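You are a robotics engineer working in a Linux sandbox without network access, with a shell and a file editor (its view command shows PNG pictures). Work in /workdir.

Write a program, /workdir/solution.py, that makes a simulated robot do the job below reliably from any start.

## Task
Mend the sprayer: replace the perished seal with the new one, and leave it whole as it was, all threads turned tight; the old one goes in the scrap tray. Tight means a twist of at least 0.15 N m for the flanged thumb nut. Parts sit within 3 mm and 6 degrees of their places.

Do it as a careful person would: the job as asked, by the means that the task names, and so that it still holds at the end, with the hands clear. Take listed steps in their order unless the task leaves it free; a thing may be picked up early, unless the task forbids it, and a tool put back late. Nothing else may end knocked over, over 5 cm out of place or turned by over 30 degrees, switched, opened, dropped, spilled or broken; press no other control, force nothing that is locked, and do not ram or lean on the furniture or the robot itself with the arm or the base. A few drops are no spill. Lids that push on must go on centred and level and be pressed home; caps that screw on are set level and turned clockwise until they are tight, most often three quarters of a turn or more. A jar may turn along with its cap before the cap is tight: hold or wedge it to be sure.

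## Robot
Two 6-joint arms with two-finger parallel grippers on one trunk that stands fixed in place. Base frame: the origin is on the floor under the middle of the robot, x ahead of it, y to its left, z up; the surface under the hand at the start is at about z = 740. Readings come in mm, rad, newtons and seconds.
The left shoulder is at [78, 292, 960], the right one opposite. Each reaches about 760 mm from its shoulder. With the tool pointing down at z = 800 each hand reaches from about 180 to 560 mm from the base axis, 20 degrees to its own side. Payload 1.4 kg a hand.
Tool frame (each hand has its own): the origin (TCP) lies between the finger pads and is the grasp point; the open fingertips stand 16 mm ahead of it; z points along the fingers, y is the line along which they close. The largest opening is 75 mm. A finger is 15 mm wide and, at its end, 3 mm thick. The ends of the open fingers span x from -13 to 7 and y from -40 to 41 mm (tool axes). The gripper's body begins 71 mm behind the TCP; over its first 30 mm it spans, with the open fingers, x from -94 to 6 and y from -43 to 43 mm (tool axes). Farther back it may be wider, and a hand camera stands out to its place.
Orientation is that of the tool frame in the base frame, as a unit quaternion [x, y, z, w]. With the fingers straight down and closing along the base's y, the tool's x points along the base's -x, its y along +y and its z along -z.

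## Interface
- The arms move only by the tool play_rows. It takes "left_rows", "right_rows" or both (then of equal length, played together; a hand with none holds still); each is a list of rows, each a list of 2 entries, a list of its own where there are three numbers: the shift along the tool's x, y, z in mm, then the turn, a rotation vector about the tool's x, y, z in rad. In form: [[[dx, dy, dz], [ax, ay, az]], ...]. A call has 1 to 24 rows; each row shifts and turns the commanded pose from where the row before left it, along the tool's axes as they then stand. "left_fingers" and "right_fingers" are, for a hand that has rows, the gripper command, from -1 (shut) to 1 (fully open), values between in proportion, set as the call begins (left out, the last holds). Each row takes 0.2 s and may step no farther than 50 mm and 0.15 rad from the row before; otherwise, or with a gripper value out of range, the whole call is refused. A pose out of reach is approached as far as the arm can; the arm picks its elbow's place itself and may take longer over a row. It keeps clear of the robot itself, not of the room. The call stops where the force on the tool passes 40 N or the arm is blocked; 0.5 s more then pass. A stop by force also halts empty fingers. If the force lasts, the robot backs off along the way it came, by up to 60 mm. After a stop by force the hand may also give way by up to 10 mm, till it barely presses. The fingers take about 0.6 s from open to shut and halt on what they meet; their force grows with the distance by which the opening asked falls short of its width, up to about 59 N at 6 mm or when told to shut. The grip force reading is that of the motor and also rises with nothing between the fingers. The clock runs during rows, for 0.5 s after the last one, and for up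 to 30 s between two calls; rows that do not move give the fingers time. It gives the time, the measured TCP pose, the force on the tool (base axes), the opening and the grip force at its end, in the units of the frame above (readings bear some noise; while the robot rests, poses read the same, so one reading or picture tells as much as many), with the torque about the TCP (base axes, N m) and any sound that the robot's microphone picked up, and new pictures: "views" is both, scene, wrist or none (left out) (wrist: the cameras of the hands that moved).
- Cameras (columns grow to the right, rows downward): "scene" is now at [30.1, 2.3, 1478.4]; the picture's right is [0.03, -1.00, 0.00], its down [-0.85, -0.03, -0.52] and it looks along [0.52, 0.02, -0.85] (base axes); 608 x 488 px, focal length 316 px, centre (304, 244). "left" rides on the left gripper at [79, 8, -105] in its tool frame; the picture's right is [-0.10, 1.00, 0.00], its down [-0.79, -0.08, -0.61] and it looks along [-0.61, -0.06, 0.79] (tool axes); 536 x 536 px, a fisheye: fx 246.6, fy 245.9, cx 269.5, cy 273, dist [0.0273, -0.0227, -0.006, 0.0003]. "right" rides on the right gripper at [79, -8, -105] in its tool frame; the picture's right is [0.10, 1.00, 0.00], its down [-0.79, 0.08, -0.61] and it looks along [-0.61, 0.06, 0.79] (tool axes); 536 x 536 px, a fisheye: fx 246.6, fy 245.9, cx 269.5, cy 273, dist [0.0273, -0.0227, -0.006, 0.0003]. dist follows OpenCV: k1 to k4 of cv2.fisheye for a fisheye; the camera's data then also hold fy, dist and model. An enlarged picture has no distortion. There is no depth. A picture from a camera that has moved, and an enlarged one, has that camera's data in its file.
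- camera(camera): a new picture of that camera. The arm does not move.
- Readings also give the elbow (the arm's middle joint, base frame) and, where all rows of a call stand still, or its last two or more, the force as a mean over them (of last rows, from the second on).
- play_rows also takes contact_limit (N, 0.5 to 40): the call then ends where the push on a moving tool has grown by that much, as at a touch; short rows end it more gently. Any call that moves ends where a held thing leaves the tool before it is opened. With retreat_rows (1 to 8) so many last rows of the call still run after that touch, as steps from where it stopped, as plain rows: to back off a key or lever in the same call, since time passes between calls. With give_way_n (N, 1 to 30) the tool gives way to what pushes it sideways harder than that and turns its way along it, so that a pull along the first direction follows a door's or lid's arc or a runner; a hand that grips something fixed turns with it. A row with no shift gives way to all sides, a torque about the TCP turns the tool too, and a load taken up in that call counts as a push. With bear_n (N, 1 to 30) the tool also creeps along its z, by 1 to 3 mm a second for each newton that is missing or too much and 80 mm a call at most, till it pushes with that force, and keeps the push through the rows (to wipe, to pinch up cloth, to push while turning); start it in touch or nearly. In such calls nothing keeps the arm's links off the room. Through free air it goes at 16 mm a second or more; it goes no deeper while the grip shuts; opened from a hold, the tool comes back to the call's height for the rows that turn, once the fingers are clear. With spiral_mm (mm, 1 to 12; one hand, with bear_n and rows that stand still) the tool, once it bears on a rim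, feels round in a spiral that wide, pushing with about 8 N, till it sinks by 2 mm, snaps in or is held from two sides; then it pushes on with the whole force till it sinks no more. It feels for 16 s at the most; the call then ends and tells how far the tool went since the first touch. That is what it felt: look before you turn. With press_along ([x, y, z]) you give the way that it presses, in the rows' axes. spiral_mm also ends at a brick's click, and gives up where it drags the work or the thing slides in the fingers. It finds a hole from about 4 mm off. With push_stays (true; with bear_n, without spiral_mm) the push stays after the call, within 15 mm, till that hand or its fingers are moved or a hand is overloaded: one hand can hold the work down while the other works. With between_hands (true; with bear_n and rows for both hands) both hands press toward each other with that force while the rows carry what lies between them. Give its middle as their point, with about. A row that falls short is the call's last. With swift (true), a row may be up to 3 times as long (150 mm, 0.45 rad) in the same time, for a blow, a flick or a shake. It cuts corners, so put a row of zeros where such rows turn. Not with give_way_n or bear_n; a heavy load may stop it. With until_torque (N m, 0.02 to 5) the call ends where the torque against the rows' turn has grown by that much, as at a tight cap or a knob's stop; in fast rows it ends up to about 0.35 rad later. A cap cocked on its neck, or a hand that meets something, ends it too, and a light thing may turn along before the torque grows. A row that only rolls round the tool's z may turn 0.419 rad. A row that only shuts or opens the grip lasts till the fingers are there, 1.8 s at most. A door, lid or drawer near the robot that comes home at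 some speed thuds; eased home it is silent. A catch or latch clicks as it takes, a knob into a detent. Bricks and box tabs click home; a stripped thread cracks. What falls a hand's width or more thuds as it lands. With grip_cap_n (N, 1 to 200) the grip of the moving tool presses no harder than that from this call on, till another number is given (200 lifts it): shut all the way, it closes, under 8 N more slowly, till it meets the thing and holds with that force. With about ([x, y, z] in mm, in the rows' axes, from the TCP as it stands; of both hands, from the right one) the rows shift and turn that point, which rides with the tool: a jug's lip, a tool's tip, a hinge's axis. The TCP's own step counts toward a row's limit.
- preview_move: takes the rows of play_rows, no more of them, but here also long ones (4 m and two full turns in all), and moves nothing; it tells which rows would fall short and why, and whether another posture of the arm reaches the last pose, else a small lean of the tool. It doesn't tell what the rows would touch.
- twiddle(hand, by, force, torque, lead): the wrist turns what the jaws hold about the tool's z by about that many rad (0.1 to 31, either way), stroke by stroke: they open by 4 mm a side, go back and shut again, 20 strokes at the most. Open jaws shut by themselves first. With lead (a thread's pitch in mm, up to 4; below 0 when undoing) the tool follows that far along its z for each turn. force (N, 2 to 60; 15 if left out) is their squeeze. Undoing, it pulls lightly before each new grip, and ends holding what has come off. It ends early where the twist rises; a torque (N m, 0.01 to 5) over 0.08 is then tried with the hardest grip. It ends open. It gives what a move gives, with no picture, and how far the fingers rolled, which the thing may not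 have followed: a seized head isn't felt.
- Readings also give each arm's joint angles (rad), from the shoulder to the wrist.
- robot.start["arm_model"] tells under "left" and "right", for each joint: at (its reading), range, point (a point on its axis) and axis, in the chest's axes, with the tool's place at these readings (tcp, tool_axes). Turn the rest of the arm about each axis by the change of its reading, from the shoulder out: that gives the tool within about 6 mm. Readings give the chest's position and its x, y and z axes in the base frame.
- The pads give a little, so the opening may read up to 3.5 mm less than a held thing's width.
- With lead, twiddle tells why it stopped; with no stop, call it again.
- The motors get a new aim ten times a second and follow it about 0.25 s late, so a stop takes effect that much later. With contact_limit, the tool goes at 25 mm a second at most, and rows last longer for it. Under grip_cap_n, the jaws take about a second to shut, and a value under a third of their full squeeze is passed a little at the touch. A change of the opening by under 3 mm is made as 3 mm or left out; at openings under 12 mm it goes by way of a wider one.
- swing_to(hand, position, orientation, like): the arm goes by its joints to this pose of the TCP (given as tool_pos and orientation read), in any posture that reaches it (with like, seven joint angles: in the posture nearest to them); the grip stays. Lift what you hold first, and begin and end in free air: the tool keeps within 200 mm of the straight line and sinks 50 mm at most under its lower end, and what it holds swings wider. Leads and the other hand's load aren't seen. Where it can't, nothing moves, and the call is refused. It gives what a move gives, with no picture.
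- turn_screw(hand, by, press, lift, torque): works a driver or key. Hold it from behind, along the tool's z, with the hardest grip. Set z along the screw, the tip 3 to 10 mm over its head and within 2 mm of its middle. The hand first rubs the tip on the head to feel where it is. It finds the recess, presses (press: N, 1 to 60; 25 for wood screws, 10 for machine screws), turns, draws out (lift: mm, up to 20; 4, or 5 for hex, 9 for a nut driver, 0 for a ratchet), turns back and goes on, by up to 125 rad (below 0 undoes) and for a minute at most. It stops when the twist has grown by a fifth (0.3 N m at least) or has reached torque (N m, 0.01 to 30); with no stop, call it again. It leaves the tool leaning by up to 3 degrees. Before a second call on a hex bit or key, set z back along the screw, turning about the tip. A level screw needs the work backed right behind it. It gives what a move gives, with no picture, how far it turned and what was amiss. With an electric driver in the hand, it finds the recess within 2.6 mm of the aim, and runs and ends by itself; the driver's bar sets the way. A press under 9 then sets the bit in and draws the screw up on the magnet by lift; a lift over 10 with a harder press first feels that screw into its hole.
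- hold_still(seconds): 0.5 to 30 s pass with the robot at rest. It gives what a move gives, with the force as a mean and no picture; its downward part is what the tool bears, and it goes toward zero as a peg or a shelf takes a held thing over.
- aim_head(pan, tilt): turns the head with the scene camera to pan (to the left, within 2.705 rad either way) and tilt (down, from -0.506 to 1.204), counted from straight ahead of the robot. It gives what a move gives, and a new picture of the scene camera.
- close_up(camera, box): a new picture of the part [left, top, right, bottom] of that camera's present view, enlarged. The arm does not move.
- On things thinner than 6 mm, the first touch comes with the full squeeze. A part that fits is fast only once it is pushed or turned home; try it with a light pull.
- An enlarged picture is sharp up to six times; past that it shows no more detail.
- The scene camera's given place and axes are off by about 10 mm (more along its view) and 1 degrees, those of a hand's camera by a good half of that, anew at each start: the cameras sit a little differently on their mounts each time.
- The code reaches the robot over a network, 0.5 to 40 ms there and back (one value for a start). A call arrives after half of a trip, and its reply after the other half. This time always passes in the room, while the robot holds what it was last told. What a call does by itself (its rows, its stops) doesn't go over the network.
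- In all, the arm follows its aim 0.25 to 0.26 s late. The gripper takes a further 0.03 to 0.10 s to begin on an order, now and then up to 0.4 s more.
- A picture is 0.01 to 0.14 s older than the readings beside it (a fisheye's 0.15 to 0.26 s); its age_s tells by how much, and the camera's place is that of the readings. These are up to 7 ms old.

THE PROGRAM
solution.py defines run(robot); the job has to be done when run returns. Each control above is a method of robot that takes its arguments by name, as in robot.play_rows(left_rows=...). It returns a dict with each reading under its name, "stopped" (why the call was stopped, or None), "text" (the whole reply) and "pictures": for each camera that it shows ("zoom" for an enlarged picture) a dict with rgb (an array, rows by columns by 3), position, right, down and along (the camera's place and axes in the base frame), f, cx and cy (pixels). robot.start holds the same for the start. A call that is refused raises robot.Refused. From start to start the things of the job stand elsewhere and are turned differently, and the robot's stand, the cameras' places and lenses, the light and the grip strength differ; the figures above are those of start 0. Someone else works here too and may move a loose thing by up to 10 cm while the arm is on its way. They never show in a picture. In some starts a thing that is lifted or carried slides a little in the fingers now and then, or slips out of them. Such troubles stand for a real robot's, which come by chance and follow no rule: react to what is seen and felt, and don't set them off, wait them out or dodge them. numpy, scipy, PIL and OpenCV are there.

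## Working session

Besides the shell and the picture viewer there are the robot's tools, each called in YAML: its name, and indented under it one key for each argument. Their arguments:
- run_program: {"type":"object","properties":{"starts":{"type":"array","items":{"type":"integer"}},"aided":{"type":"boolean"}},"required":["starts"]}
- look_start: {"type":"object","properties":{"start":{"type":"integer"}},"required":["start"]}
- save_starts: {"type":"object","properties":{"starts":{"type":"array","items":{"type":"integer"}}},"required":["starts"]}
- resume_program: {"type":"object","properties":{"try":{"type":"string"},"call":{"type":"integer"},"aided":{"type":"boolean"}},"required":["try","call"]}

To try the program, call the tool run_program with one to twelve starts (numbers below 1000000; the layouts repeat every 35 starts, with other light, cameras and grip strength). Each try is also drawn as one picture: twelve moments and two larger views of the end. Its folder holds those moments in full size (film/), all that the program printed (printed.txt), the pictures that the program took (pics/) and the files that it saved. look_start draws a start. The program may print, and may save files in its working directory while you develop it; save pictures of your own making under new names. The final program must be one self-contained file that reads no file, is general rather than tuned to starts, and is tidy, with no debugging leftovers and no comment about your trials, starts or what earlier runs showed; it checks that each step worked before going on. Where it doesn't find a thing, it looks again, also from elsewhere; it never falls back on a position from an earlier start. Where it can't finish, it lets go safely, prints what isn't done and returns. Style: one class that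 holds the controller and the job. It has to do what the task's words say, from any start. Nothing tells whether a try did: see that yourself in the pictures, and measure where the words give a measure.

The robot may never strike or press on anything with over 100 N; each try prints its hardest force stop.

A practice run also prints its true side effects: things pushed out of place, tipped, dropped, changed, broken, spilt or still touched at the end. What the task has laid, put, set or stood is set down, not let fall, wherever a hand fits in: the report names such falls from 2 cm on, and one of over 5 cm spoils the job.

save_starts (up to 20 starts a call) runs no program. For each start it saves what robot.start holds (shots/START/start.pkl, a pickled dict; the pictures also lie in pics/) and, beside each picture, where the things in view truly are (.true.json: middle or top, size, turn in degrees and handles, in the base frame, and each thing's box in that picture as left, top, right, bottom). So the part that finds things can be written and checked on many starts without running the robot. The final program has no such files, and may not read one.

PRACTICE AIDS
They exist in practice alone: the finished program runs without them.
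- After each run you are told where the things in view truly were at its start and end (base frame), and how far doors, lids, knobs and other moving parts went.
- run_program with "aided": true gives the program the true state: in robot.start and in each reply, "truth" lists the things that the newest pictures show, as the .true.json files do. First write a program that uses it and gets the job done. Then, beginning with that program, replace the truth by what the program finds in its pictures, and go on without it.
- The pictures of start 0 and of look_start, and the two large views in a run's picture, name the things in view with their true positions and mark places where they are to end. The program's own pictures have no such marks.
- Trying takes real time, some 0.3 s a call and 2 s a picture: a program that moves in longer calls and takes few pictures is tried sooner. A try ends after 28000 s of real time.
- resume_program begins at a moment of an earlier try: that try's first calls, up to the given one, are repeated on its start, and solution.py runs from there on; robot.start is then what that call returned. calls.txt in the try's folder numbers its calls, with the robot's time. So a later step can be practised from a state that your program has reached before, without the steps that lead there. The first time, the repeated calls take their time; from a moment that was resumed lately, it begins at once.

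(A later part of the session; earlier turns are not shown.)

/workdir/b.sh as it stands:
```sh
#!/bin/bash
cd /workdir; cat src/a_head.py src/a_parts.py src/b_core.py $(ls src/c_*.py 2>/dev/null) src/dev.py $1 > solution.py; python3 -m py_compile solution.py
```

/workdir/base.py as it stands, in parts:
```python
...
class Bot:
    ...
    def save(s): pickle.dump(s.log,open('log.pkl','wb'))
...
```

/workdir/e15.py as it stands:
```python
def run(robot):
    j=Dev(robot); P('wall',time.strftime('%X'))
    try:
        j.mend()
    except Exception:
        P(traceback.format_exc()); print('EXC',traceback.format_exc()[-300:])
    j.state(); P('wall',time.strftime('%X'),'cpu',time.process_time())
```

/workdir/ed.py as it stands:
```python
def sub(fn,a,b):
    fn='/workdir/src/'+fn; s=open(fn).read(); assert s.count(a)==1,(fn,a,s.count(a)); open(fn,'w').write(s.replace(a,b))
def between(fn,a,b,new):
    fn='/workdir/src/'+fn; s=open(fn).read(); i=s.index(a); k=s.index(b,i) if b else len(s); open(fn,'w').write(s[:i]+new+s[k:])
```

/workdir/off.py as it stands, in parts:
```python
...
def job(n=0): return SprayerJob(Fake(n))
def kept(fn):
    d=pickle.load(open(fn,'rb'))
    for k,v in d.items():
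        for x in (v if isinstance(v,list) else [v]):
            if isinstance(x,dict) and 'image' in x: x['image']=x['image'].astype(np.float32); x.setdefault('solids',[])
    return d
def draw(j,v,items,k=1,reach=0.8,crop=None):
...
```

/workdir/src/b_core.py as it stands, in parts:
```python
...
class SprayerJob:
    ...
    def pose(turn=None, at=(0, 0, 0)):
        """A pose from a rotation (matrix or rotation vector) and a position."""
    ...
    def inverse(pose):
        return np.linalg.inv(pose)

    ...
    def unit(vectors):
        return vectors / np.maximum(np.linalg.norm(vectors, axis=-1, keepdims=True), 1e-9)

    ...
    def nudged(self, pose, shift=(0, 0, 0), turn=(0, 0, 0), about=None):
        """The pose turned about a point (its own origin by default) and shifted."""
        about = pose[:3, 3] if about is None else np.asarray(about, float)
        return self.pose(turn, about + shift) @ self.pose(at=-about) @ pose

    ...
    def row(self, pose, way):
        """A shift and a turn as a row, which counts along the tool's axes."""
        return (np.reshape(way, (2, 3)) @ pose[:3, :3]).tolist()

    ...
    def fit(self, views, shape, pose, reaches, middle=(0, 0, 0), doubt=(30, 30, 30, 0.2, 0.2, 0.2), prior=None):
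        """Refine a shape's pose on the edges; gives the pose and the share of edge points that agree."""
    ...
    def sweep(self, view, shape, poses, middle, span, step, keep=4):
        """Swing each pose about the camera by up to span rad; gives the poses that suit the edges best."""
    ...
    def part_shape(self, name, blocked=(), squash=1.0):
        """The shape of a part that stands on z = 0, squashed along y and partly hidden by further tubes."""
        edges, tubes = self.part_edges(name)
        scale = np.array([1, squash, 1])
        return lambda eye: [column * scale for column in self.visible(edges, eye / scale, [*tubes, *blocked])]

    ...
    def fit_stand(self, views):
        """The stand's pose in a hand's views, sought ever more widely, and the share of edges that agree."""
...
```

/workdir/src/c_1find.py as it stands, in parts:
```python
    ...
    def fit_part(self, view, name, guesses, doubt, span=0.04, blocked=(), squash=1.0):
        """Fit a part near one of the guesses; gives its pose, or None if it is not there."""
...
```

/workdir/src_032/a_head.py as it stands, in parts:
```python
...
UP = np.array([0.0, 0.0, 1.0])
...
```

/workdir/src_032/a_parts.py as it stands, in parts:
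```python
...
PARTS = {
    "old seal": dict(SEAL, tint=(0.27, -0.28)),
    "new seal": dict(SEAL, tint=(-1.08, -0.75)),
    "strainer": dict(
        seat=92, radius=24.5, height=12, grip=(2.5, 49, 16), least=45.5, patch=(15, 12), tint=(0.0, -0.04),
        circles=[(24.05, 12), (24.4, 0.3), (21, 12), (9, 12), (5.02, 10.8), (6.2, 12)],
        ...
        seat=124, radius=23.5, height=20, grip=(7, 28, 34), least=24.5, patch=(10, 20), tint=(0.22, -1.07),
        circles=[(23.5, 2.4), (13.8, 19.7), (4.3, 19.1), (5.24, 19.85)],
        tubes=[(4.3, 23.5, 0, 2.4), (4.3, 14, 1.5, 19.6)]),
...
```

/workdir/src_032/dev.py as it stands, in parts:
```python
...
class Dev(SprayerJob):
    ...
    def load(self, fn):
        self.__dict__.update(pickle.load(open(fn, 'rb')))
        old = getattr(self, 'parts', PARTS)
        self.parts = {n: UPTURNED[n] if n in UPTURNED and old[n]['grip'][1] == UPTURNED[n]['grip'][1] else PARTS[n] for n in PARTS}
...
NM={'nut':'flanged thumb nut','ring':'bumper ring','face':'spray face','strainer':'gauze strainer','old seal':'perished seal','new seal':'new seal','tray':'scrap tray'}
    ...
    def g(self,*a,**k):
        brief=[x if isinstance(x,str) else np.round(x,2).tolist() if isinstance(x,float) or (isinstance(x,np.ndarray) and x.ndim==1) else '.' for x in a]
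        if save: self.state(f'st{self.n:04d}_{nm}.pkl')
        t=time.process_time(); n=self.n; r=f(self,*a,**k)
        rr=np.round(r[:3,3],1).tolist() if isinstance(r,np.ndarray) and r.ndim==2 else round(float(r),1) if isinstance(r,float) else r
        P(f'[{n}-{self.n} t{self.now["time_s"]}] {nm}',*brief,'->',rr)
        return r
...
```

```bash
cd /workdir && cat > t46.py <<'EOF'
from off import *
import os
j=job(); items=[]
for f in sorted(glob.glob('runs/02[57]_*/k/*obs.pkl')+glob.glob('runs/034_*/k/*obs.pkl')):
    d=pickle.load(open(f,'rb'))
    if not d['held']: continue
    name,ih=d['held']; at=(d['tool']@ih)[:3,3]
    if np.linalg.norm(at[:2])>6 or not (126<at[2]<170): continue
    T=d['truth']
    if NM[name] not in T or 'spray valve stand' not in T: continue
    t=T[NM[name]]; s=T['spray valve stand']['centre']
    tr=np.array([t['centre'][0]-s[0],t['centre'][1]-s[1]-21,t['centre'][2]-740-PARTS[name]['height']/2])
    if np.abs(tr-at).max()>8: continue
    items.append((f,name,tr))
pickle.dump(items,open('/tmp/items.pkl','wb'))
from collections import Counter
print(Counter(i[1] for i in items)); print(T['spray valve stand'], T[NM['nut']])
EOF
time python3 t46.py; ls runs | head -100 | tr '\n' ' '; df -h /workdir | tail -1
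```

```text
Counter({'nut': 105, 'ring': 95, 'strainer': 90, 'face': 86, 'new seal': 58, 'old seal': 29})
{'name': 'spray valve stand', 'centre': [415.0, -60.0, 809.0], 'size': [212.0, 110.0, 139.0], 'yaw': -90.0, 'tilt': 0, 'foot_top_z': [740.0, 879.0]} {'name': 'flanged thumb nut', 'centre': [411.0, -40.0, 896.0], 'size': [47.0, 47.0, 20.0], 'yaw': -73.0, 'tilt': 1, 'foot_top_z': [886.0, 906.0]}
003_start9 004_start9 005_start0 006_start0 007_start12 007_start6 008_start14 009_start6 010_start14 011_start14 012_start14 013_start14 014_start14 015_start14 016_start14 017_start14 018_start14 019_start14 020_start14 021_start14 022_start14 023_start2 023_start5 023_start6 024_start0 024_start13 024_start16 024_start17 024_start18 024_start2 024_start26 024_start28 024_start29 024_start5 024_start6 024_start8 025_start36 025_start39 025_start42 025_start45 025_start47 025_start48 025_start49 025_start51 025_start54 025_start58 025_start67 025_start69 026_start4 027_start102 027_start36 027_start39 027_start42 027_start48 027_start58 027_start70 027_start75 027_start77 027_start80 027_start84 027_start93 028_start70 029_start102 030_start48 031_start48 032_start105 032_start106 032_start107 032_start108 032_start109 032_start110 032_start111 032_start112 032_start113 032_start114 032_start115 032_start116 033_start112 034_start117 034_start118 034_start119 034_start120 034_start121 034_start122 034_start123 034_start124 034_start125 034_start126 034_start145 034_start148 035_start119 036_start119 /dev/vda        252G   13G   69G  16% /
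real	0m9.813s
user	0m1.421s
sys	0m4.465s
```

```bash
cd /workdir && cat > t47.py <<'EOF'
from off import *
j=job(); items=pickle.load(open('/tmp/items.pkl','rb')); out=[]
for f,name,tr in items:
    if name in('old seal',): continue
    if name!='nut' and hash(f)%2: continue
    d=kept(f); vs=d['views']; v=vs[1]; j.stack=d['stack']; name,ih=d['held']
    T=j.fit_part(v,name,[d['tool']@ih],(10,10,10,.1,.1,.01),.06) if name not in('ring','new seal') else None
    if T is None: continue
    so=[list(w['solids']) for w in vs]
    for w in vs: w['solids'].append((j.inverse(w['pose'])@T,[(-1,o+1,b-1,t+1) for _,o,b,t in PARTS[name]['tubes']],()))
    S,s=j.fit_stand(vs)
    if s<.62: continue
    out.append(dict(f=f,name=name,tr=tr,T=T,S=S,s=s,tool=d['tool'],eye=v['eye']))
pickle.dump(out,open('/tmp/items2.pkl','wb'))
for n in ('nut','strainer','face'):
    E=[]
    for o in out:
        if o['name']!=n: continue
        fac=np.arctan2(-o['tool'][0,1],o['tool'][1,1]); Q=j.pose(-fac*UP)[:3,:3]
        P_=j.inverse(o['S'])@o['T']
        E.append(np.r_[Q@(P_[:3,3]+P_[:3,2]*PARTS[n]['height']/2-PARTS[n]['height']/2*UP-o['tr']),np.degrees(Q@P_[:3,2])[:2],Q@j.unit(o['T'][:3,3]-o['eye'])])
    E=np.array(E); print(n,len(E),E.mean(0),E.std(0))
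EOF
time python3 t47.py
```

```text
nut 105 [ 1.77 -0.46 -1.07  0.88 -0.26  0.69 -0.03 -0.72] [1.43 0.59 1.07 0.91 0.31 0.05 0.04 0.05]
strainer 42 [ 1.02 -0.   -0.32  0.51  0.04  0.71 -0.03 -0.7 ] [0.67 0.43 0.47 0.71 0.18 0.05 0.04 0.06]
face 39 [ 0.56 -0.14 -0.3   0.28  0.08  0.67 -0.03 -0.74] [0.74 0.42 0.47 0.46 0.32 0.05 0.04 0.05]
real	9m39.921s
user	9m13.756s
sys	0m30.028s
```

```bash
cd /workdir && cat > t48.py <<'EOF'
import os; os.environ['OPENBLAS_NUM_THREADS']='1'
from off import *
import time
j=job(); out=[o for o in pickle.load(open('/tmp/items2.pkl','rb')) if o['name']=='nut'][::2]
V=[kept(o['f'])['views'][1] for o in out]
def test(circles,tubes=None,tag=''):
    j.parts['nut']=dict(PARTS['nut'],circles=circles,**({'tubes':tubes} if tubes else {})); sh=j.part_shape('nut'); E=[]
    for o,v in zip(out,V):
        sight=j.unit(o['T'][:3,3]-v['eye'])
        T,q=max((j.fit([v],sh,j.nudged(o['T'],sight*dd),(2,1.5,1,.7,.5),10*UP,(10,10,10,.1,.1,.01)) for dd in (-5,0)),key=lambda f:f[1])
        fac=np.arctan2(-o['tool'][0,1],o['tool'][1,1]); Q=j.pose(-fac*UP)[:3,:3]; P_=j.inverse(o['S'])@T
        E.append(np.r_[Q@(P_[:3,3]+P_[:3,2]*10-10*UP-o['tr']),np.degrees(Q@P_[:3,2])[:2],q])
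    E=np.array(E); print(circles,tag,'\n   ',E.mean(0),E.std(0),flush=True); return E
if __name__=='__main__':
    t=time.time(); E=test(PARTS['nut']['circles']); print(time.time()-t)
    for o,e in zip(out,E): print(o['f'],e)
    k=np.argsort(-E[:,0])[[0,6,-1]]
    ims=[]
    for i in k:
        o=out[i]; ims.append(draw(j,V[i],[(j.part_shape('nut'),o['T'])],2,.5)[50:800,200:900])
    Image.fromarray(np.hstack(ims)).save('/tmp/a.png')
EOF
time python3 t48.py
```

```text
[(23.5, 2.4), (13.8, 19.7), (4.3, 19.1), (5.24, 19.85)]  
    [ 1.64 -0.41 -0.97  0.95 -0.2   0.89] [1.33 0.55 1.17 0.94 0.3  0.03]
2.186415433883667
runs/025_start36/k/0130_obs.pkl [ 0.06  0.17  0.15  2.07 -0.5   0.89]
runs/025_start42/k/0132_obs.pkl [-0.94  0.01  0.23  1.77  0.26  0.96]
runs/025_start45/k/0426_obs.pkl [ 1.57 -0.72 -0.59  2.62 -0.35  0.93]
runs/025_start47/k/0119_obs.pkl [ 0.35  0.19 -0.42  2.9   0.3   0.89]
runs/025_start47/k/0478_obs.pkl [ 1.01 -1.28 -1.28  0.46 -0.2   0.85]
runs/025_start48/k/0149_obs.pkl [ 2.01 -0.4  -2.27  0.07  0.02  0.85]
runs/025_start49/k/0401_obs.pkl [ 0.36 -1.42 -0.47  1.34 -0.23  0.87]
runs/025_start51/k/0134_obs.pkl [-0.03  0.15 -0.78  2.48 -0.74  0.87]
runs/025_start51/k/0732_obs.pkl [ 2.07 -1.39 -0.81  1.46 -0.42  0.85]
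runs/025_start54/k/0128_obs.pkl [ 0.19 -0.28 -0.7   2.07 -0.34  0.89]
runs/025_start54/k/0456_obs.pkl [ 2.83 -0.64 -1.76  0.76  0.25  0.87]
runs/025_start58/k/0113_obs.pkl [-0.4  -0.02 -0.15  1.95 -0.29  0.87]
runs/025_start67/k/0469_obs.pkl [ 3.05 -0.59 -1.82  0.56  0.18  0.9 ]
runs/025_start67/k/0483_obs.pkl [ 1.44 -0.82 -0.67  1.41 -0.58  0.9 ]
runs/025_start69/k/0452_obs.pkl [ 1.35 -0.11 -0.08  1.7  -0.03  0.9 ]
runs/027_start102/k/0131_obs.pkl [ 0.58  0.48 -0.76  1.03  0.07  0.89]
runs/027_start36/k/0435_obs.pkl [ 1.76 -0.66 -0.56  1.82 -0.08  0.87]
runs/027_start39/k/0112_obs.pkl [ 2.21  0.22 -2.03  0.08 -0.03  0.9 ]
runs/027_start39/k/0480_obs.pkl [ 4.11 -0.22 -2.42  0.68  0.04  0.85]
runs/027_start39/k/0516_obs.pkl [ 3.82 -0.56 -2.82  0.38 -0.14  0.84]
runs/027_start39/k/0545_obs.pkl [ 1.84 -0.17 -0.85  1.91 -0.4   0.83]
runs/027_start39/k/0601_obs.pkl [ 3.64 -0.37 -2.08  1.11  0.06  0.85]
runs/027_start39/k/0617_obs.pkl [ 3.94 -0.53 -3.01  0.75  0.06  0.84]
runs/027_start42/k/0528_obs.pkl [ 3.8   0.41 -1.68  0.78  0.02  0.9 ]
runs/027_start42/k/0546_obs.pkl [ 3.44 -0.08 -1.42  0.19  0.05  0.92]
runs/027_start48/k/0556_obs.pkl [ 1.09  0.39 -1.52  0.08 -0.08  0.92]
runs/027_start58/k/0472_obs.pkl [ 2.01 -0.61 -0.32  2.06  0.41  0.93]
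runs/027_start58/k/0491_obs.pkl [ 1.75 -1.14 -0.35 -1.29 -0.73  0.92]
runs/027_start70/k/0548_obs.pkl [ 0.35 -0.43  0.15  1.65 -0.22  0.93]
runs/027_start75/k/0113_obs.pkl [ 1.65 -0.24 -1.79 -0.23 -0.11  0.95]
runs/027_start75/k/0449_obs.pkl [ 3.13 -0.93 -1.57  0.78  0.22  0.93]
runs/027_start77/k/0188_obs.pkl [ 1.89 -0.44 -1.99  0.59 -0.82  0.93]
runs/027_start77/k/0547_obs.pkl [ 3.76 -0.57  4.9   1.21 -0.29  0.94]
runs/027_start80/k/0123_obs.pkl [ 2.96  0.09 -1.51  0.34 -0.54  0.92]
runs/027_start80/k/0504_obs.pkl [ 1.82 -0.42 -1.49 -0.96  0.36  0.93]
runs/027_start84/k/0114_obs.pkl [ 0.63  0.43 -0.43  1.81 -0.65  0.88]
runs/027_start84/k/0492_obs.pkl [ 1.28  0.5  -0.18  0.59  0.17  0.88]
runs/027_start93/k/0488_obs.pkl [ 3.12 -1.3  -2.02 -0.58 -0.33  0.9 ]
runs/034_start117/k/0119_obs.pkl [ 0.33 -0.32 -0.73  0.91 -0.25  0.92]
runs/034_start117/k/0532_obs.pkl [-0.62 -1.61 -0.99 -0.3  -0.22  0.78]
runs/034_start118/k/0598_obs.pkl [ 1.91 -1.66 -2.05  0.13 -0.56  0.92]
runs/034_start119/k/0108_obs.pkl [-0.47 -0.03 -0.69  2.02 -0.72  0.92]
runs/034_start120/k/0465_obs.pkl [ 1.44 -0.98 -0.86  1.84 -0.28  0.93]
runs/034_start121/k/0131_obs.pkl [ 3.11 -0.16 -2.04  0.21 -0.24  0.91]
runs/034_start121/k/0544_obs.pkl [ 0.42 -0.73 -0.02  0.47 -0.4   0.88]
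runs/034_start123/k/0126_obs.pkl [ 0.73 -0.37  0.09  1.56 -0.29  0.92]
runs/034_start124/k/0701_obs.pkl [ 1.98 -0.21 -1.12  1.68 -0.32  0.88]
runs/034_start125/k/0135_obs.pkl [ 0.29 -0.6  -0.73  0.62 -0.14  0.93]
runs/034_start125/k/0536_obs.pkl [-0.47 -0.59 -0.79 -0.25 -0.36  0.87]
runs/034_start145/k/0115_obs.pkl [ 3.06  0.32 -2.01 -0.22 -0.5   0.93]
runs/034_start145/k/0466_obs.pkl [ 1.68  0.44 -2.4  -0.12  0.07  0.91]
runs/034_start148/k/0527_obs.pkl [ 2.07 -0.64  0.63  1.56 -0.43  0.9 ]
runs/034_start148/k/0543_obs.pkl [ 2.08 -1.05 -0.59  1.97 -0.16  0.86]
real	0m3.486s
user	0m3.211s
sys	0m0.137s
```

View /tmp/a.png

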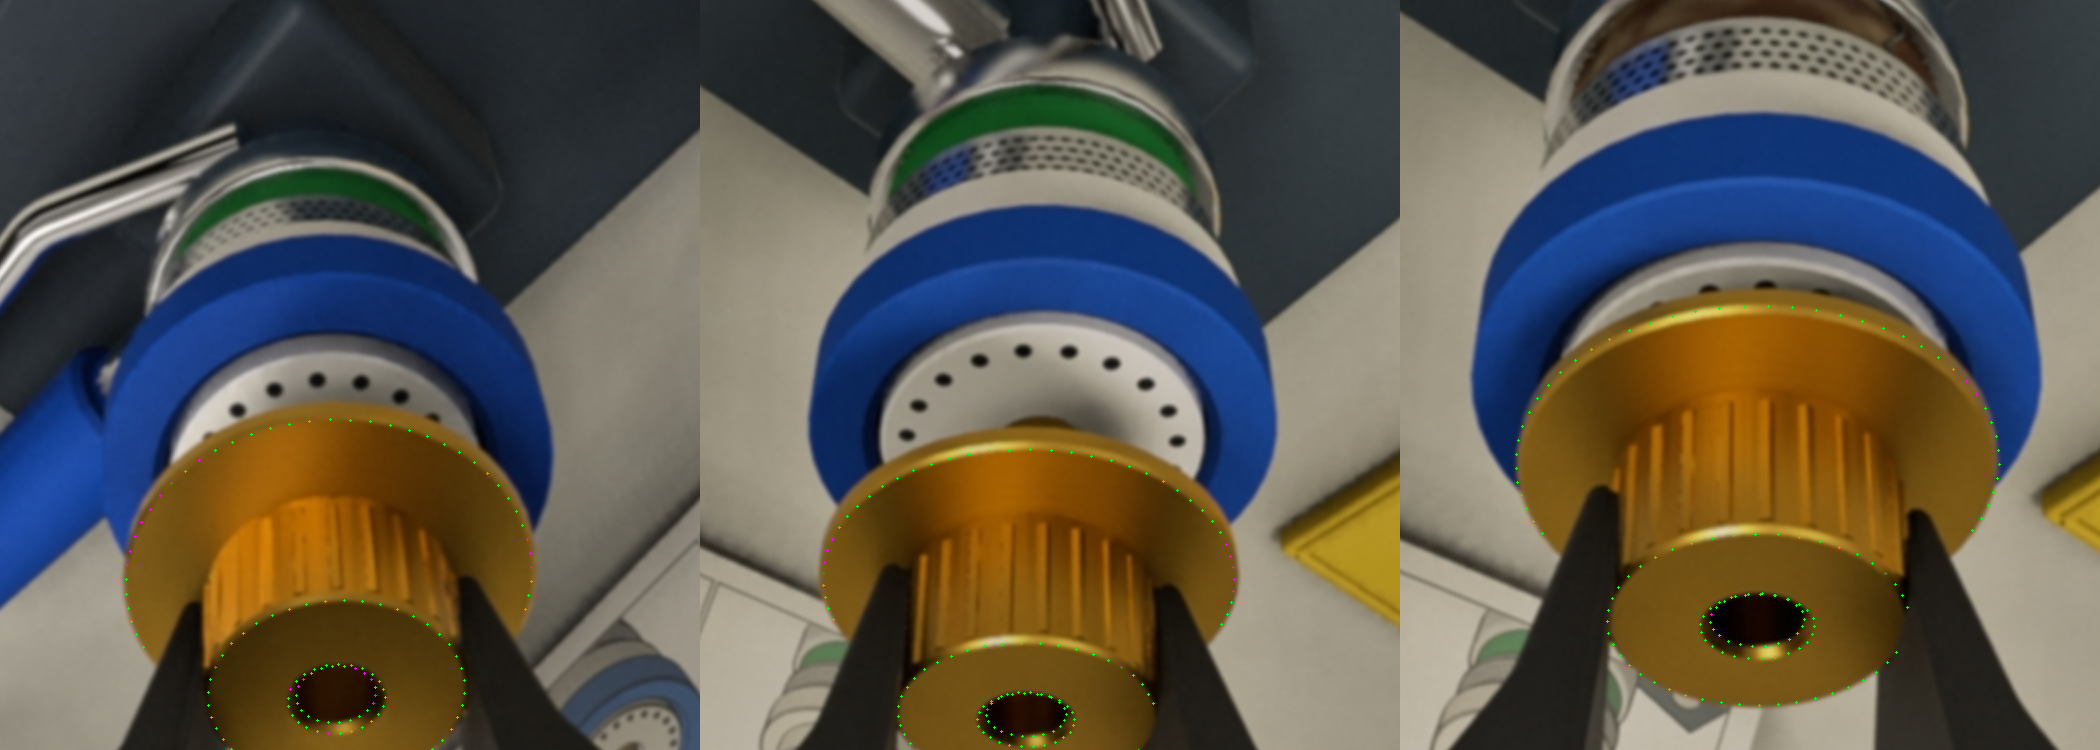

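```bash
cd /workdir && cat > t49.py <<'EOF'
from t48 import *
H=[(13.8, 19.7), (4.3, 19.1), (5.24, 19.85)]
test([(23.5,.2)]+H)
test([(23.5,.2),(23.5,2.)]+H)
test([(23.5,.2),(23.5,1.7)]+H)
test([(23.5,.2),(23.5,2.4)]+H)
test([(23.5,.0),(23.5,2.)]+H)
test([(23.5,.4),(23.5,2.)]+H)
test([(23.5,.2),(23.5,2.),(13.8, 19.7), (5.24, 19.85)])
test([(23.5,.2),(23.5,2.),(13.7, 19.7), (4.3, 19.1)])
test([(23.5,.2),(23.5,2.),(13.6, 19.7), (4.3, 19.1), (5.1, 19.85)])
test([(23.5,.2),(13.6, 19.7), (4.3, 19.1), (5.1, 19.85)])
test([(23.5,.2),(23.5,2.),(13.6, 19.5), (4.2, 19.1)])
EOF
time python3 t49.py
```

```text
[(23.5, 0.2), (13.8, 19.7), (4.3, 19.1), (5.24, 19.85)]  
    [ 0.82 -0.38 -0.39  1.39 -0.35  0.93] [0.97 0.54 0.94 0.75 0.36 0.03]
[(23.5, 0.2), (23.5, 2.0), (13.8, 19.7), (4.3, 19.1), (5.24, 19.85)]  
    [ 0.86 -0.4  -0.4   1.3  -0.24  0.91] [0.96 0.54 0.96 0.76 0.32 0.03]
[(23.5, 0.2), (23.5, 1.7), (13.8, 19.7), (4.3, 19.1), (5.24, 19.85)]  
    [ 0.95 -0.4  -0.47  1.34 -0.26  0.9 ] [0.93 0.54 0.94 0.75 0.35 0.03]
[(23.5, 0.2), (23.5, 2.4), (13.8, 19.7), (4.3, 19.1), (5.24, 19.85)]  
    [ 0.74 -0.39 -0.34  1.4  -0.25  0.89] [0.99 0.54 0.94 0.76 0.32 0.03]
[(23.5, 0.0), (23.5, 2.0), (13.8, 19.7), (4.3, 19.1), (5.24, 19.85)]  
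    [ 1.02 -0.4  -0.51  1.23 -0.25  0.91] [0.96 0.54 0.95 0.77 0.3  0.03]
[(23.5, 0.4), (23.5, 2.0), (13.8, 19.7), (4.3, 19.1), (5.24, 19.85)]  
    [ 0.72 -0.39 -0.3   1.39 -0.26  0.91] [0.97 0.54 0.96 0.77 0.33 0.03]
[(23.5, 0.2), (23.5, 2.0), (13.8, 19.7), (5.24, 19.85)]  
    [ 0.82 -0.39 -0.34  1.31 -0.2   0.92] [0.97 0.54 0.96 0.77 0.33 0.03]
[(23.5, 0.2), (23.5, 2.0), (13.7, 19.7), (4.3, 19.1)]  
    [ 0.8  -0.39 -0.27  0.96 -0.18  0.91] [0.97 0.54 0.95 0.77 0.32 0.03]
[(23.5, 0.2), (23.5, 2.0), (13.6, 19.7), (4.3, 19.1), (5.1, 19.85)]  
    [ 0.82 -0.39 -0.24  0.51 -0.14  0.92] [0.96 0.54 0.93 0.76 0.3  0.03]
[(23.5, 0.2), (13.6, 19.7), (4.3, 19.1), (5.1, 19.85)]  
    [ 0.74 -0.37 -0.2   0.57 -0.22  0.95] [0.96 0.54 0.92 0.75 0.28 0.03]
[(23.5, 0.2), (23.5, 2.0), (13.6, 19.5), (4.2, 19.1)]  
    [ 0.56 -0.37  0.14  0.62 -0.18  0.88] [0.97 0.54 0.93 0.82 0.31 0.04]
real	0m29.286s
user	0m29.095s
sys	0m0.160s
```

```bash
cd /workdir && cat > t50.py <<'EOF'
import os; os.environ['OPENBLAS_NUM_THREADS']='1'
from off import *
j=job(); OLD=PARTS['nut']['circles']; NEW=[(23.5,0.3),(23.5,2.2),(13.6,19.6),(4.3,19.1),(5.1,19.85)]
R={}
for f in sorted(glob.glob('runs/027_*/k/*obs.pkl')+glob.glob('runs/034_*/k/*obs.pkl')):
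    d=pickle.load(open(f,'rb'))
    if d['held'] or NM['nut'] not in d['truth']: continue
    t=d['truth'][NM['nut']]; tip=d['tool'][:3,3]
    if 'nut' in d['stack'] and np.linalg.norm(tip[:2])<15 and t['centre'][2]==874: kind='stem'; g=j.pose(at=124*UP)
    elif 'nut' in d['lying'] and np.linalg.norm((tip-d['lying']['nut'][:3,3])[:2])<20 and t['centre'][2]==750 and t['tilt']<2: kind='lying'; g=d['lying']['nut']
    else: continue
    d=kept(f); vs=d['views']; j.stack=d['stack']; row=[]
    for C in (OLD,NEW):
        j.parts['nut']=dict(PARTS['nut'],circles=C); sh=j.part_shape('nut')
        T,q=max((j.fit([vs[1]],sh,x,(2,1.5,1,.7,.5),10*UP,(10,10,10,.1,.1,.01)) for x in j.sweep(vs[1],sh,[g],10*UP,.06,.005)),key=lambda f:f[1])
        s=0
        if kind=='stem': S,s=j.fit(vs,j.stand_shape,np.eye(4),(3,2,1.2,.8,.6),70*UP); T=j.inverse(S)@T
        fac=np.arctan2(-d['tool'][0,1],d['tool'][1,1]); Q=j.pose(-fac*UP)[:3,:3]
        row.append(np.r_[Q@(T[:3,3]-g[:3,3]),q,s])
    R.setdefault(kind,[]).append(row)
for k,v in R.items():
    v=np.array(v); print(k,len(v)); print(np.median(v,0)); print(v.std(0)); print(v.min(0))
EOF
time python3 t50.py
```

```text
stem 91
[[-0.09 -0.    0.26  0.89  0.82]
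 [ 0.04 -0.    0.2   0.86  0.82]]
[[2.19 0.7  0.85 0.04 0.18]
 [2.79 0.77 1.1  0.04 0.18]]
[[-1.11 -2.93 -2.7   0.79  0.29]
 [-1.52 -3.88 -4.03  0.78  0.3 ]]
lying 46
[[-0.33  0.04 -1.76  0.86  0.  ]
 [-0.44  0.06 -1.04  0.82  0.  ]]
[[4.99 5.7  2.4  0.22 0.  ]
 [5.06 5.69 2.38 0.21 0.  ]]
[[-19.37  -7.47  -8.77   0.     0.  ]
 [-19.37  -7.45  -8.35   0.     0.  ]]
real	1m15.086s
user	1m9.775s
sys	0m3.092s
```

```bash
cd /workdir && python3 - <<'EOF'
from ed import *
sub('a_parts.py',"circles=[(23.5, 2.4), (13.8, 19.7), (4.3, 19.1), (5.24, 19.85)],","circles=[(23.5, 0.3), (23.5, 2.2), (13.6, 19.6), (4.3, 19.1), (5.1, 19.85)],")
EOF
./b.sh e15.py; awk 'length>120' src/a_*.py src/b_*.py src/c_*.py; grep -n "23.5, 0.3" solution.py
```

```text
61:        circles=[(23.5, 0.3), (23.5, 2.2), (13.6, 19.6), (4.3, 19.1), (5.1, 19.85)],
```

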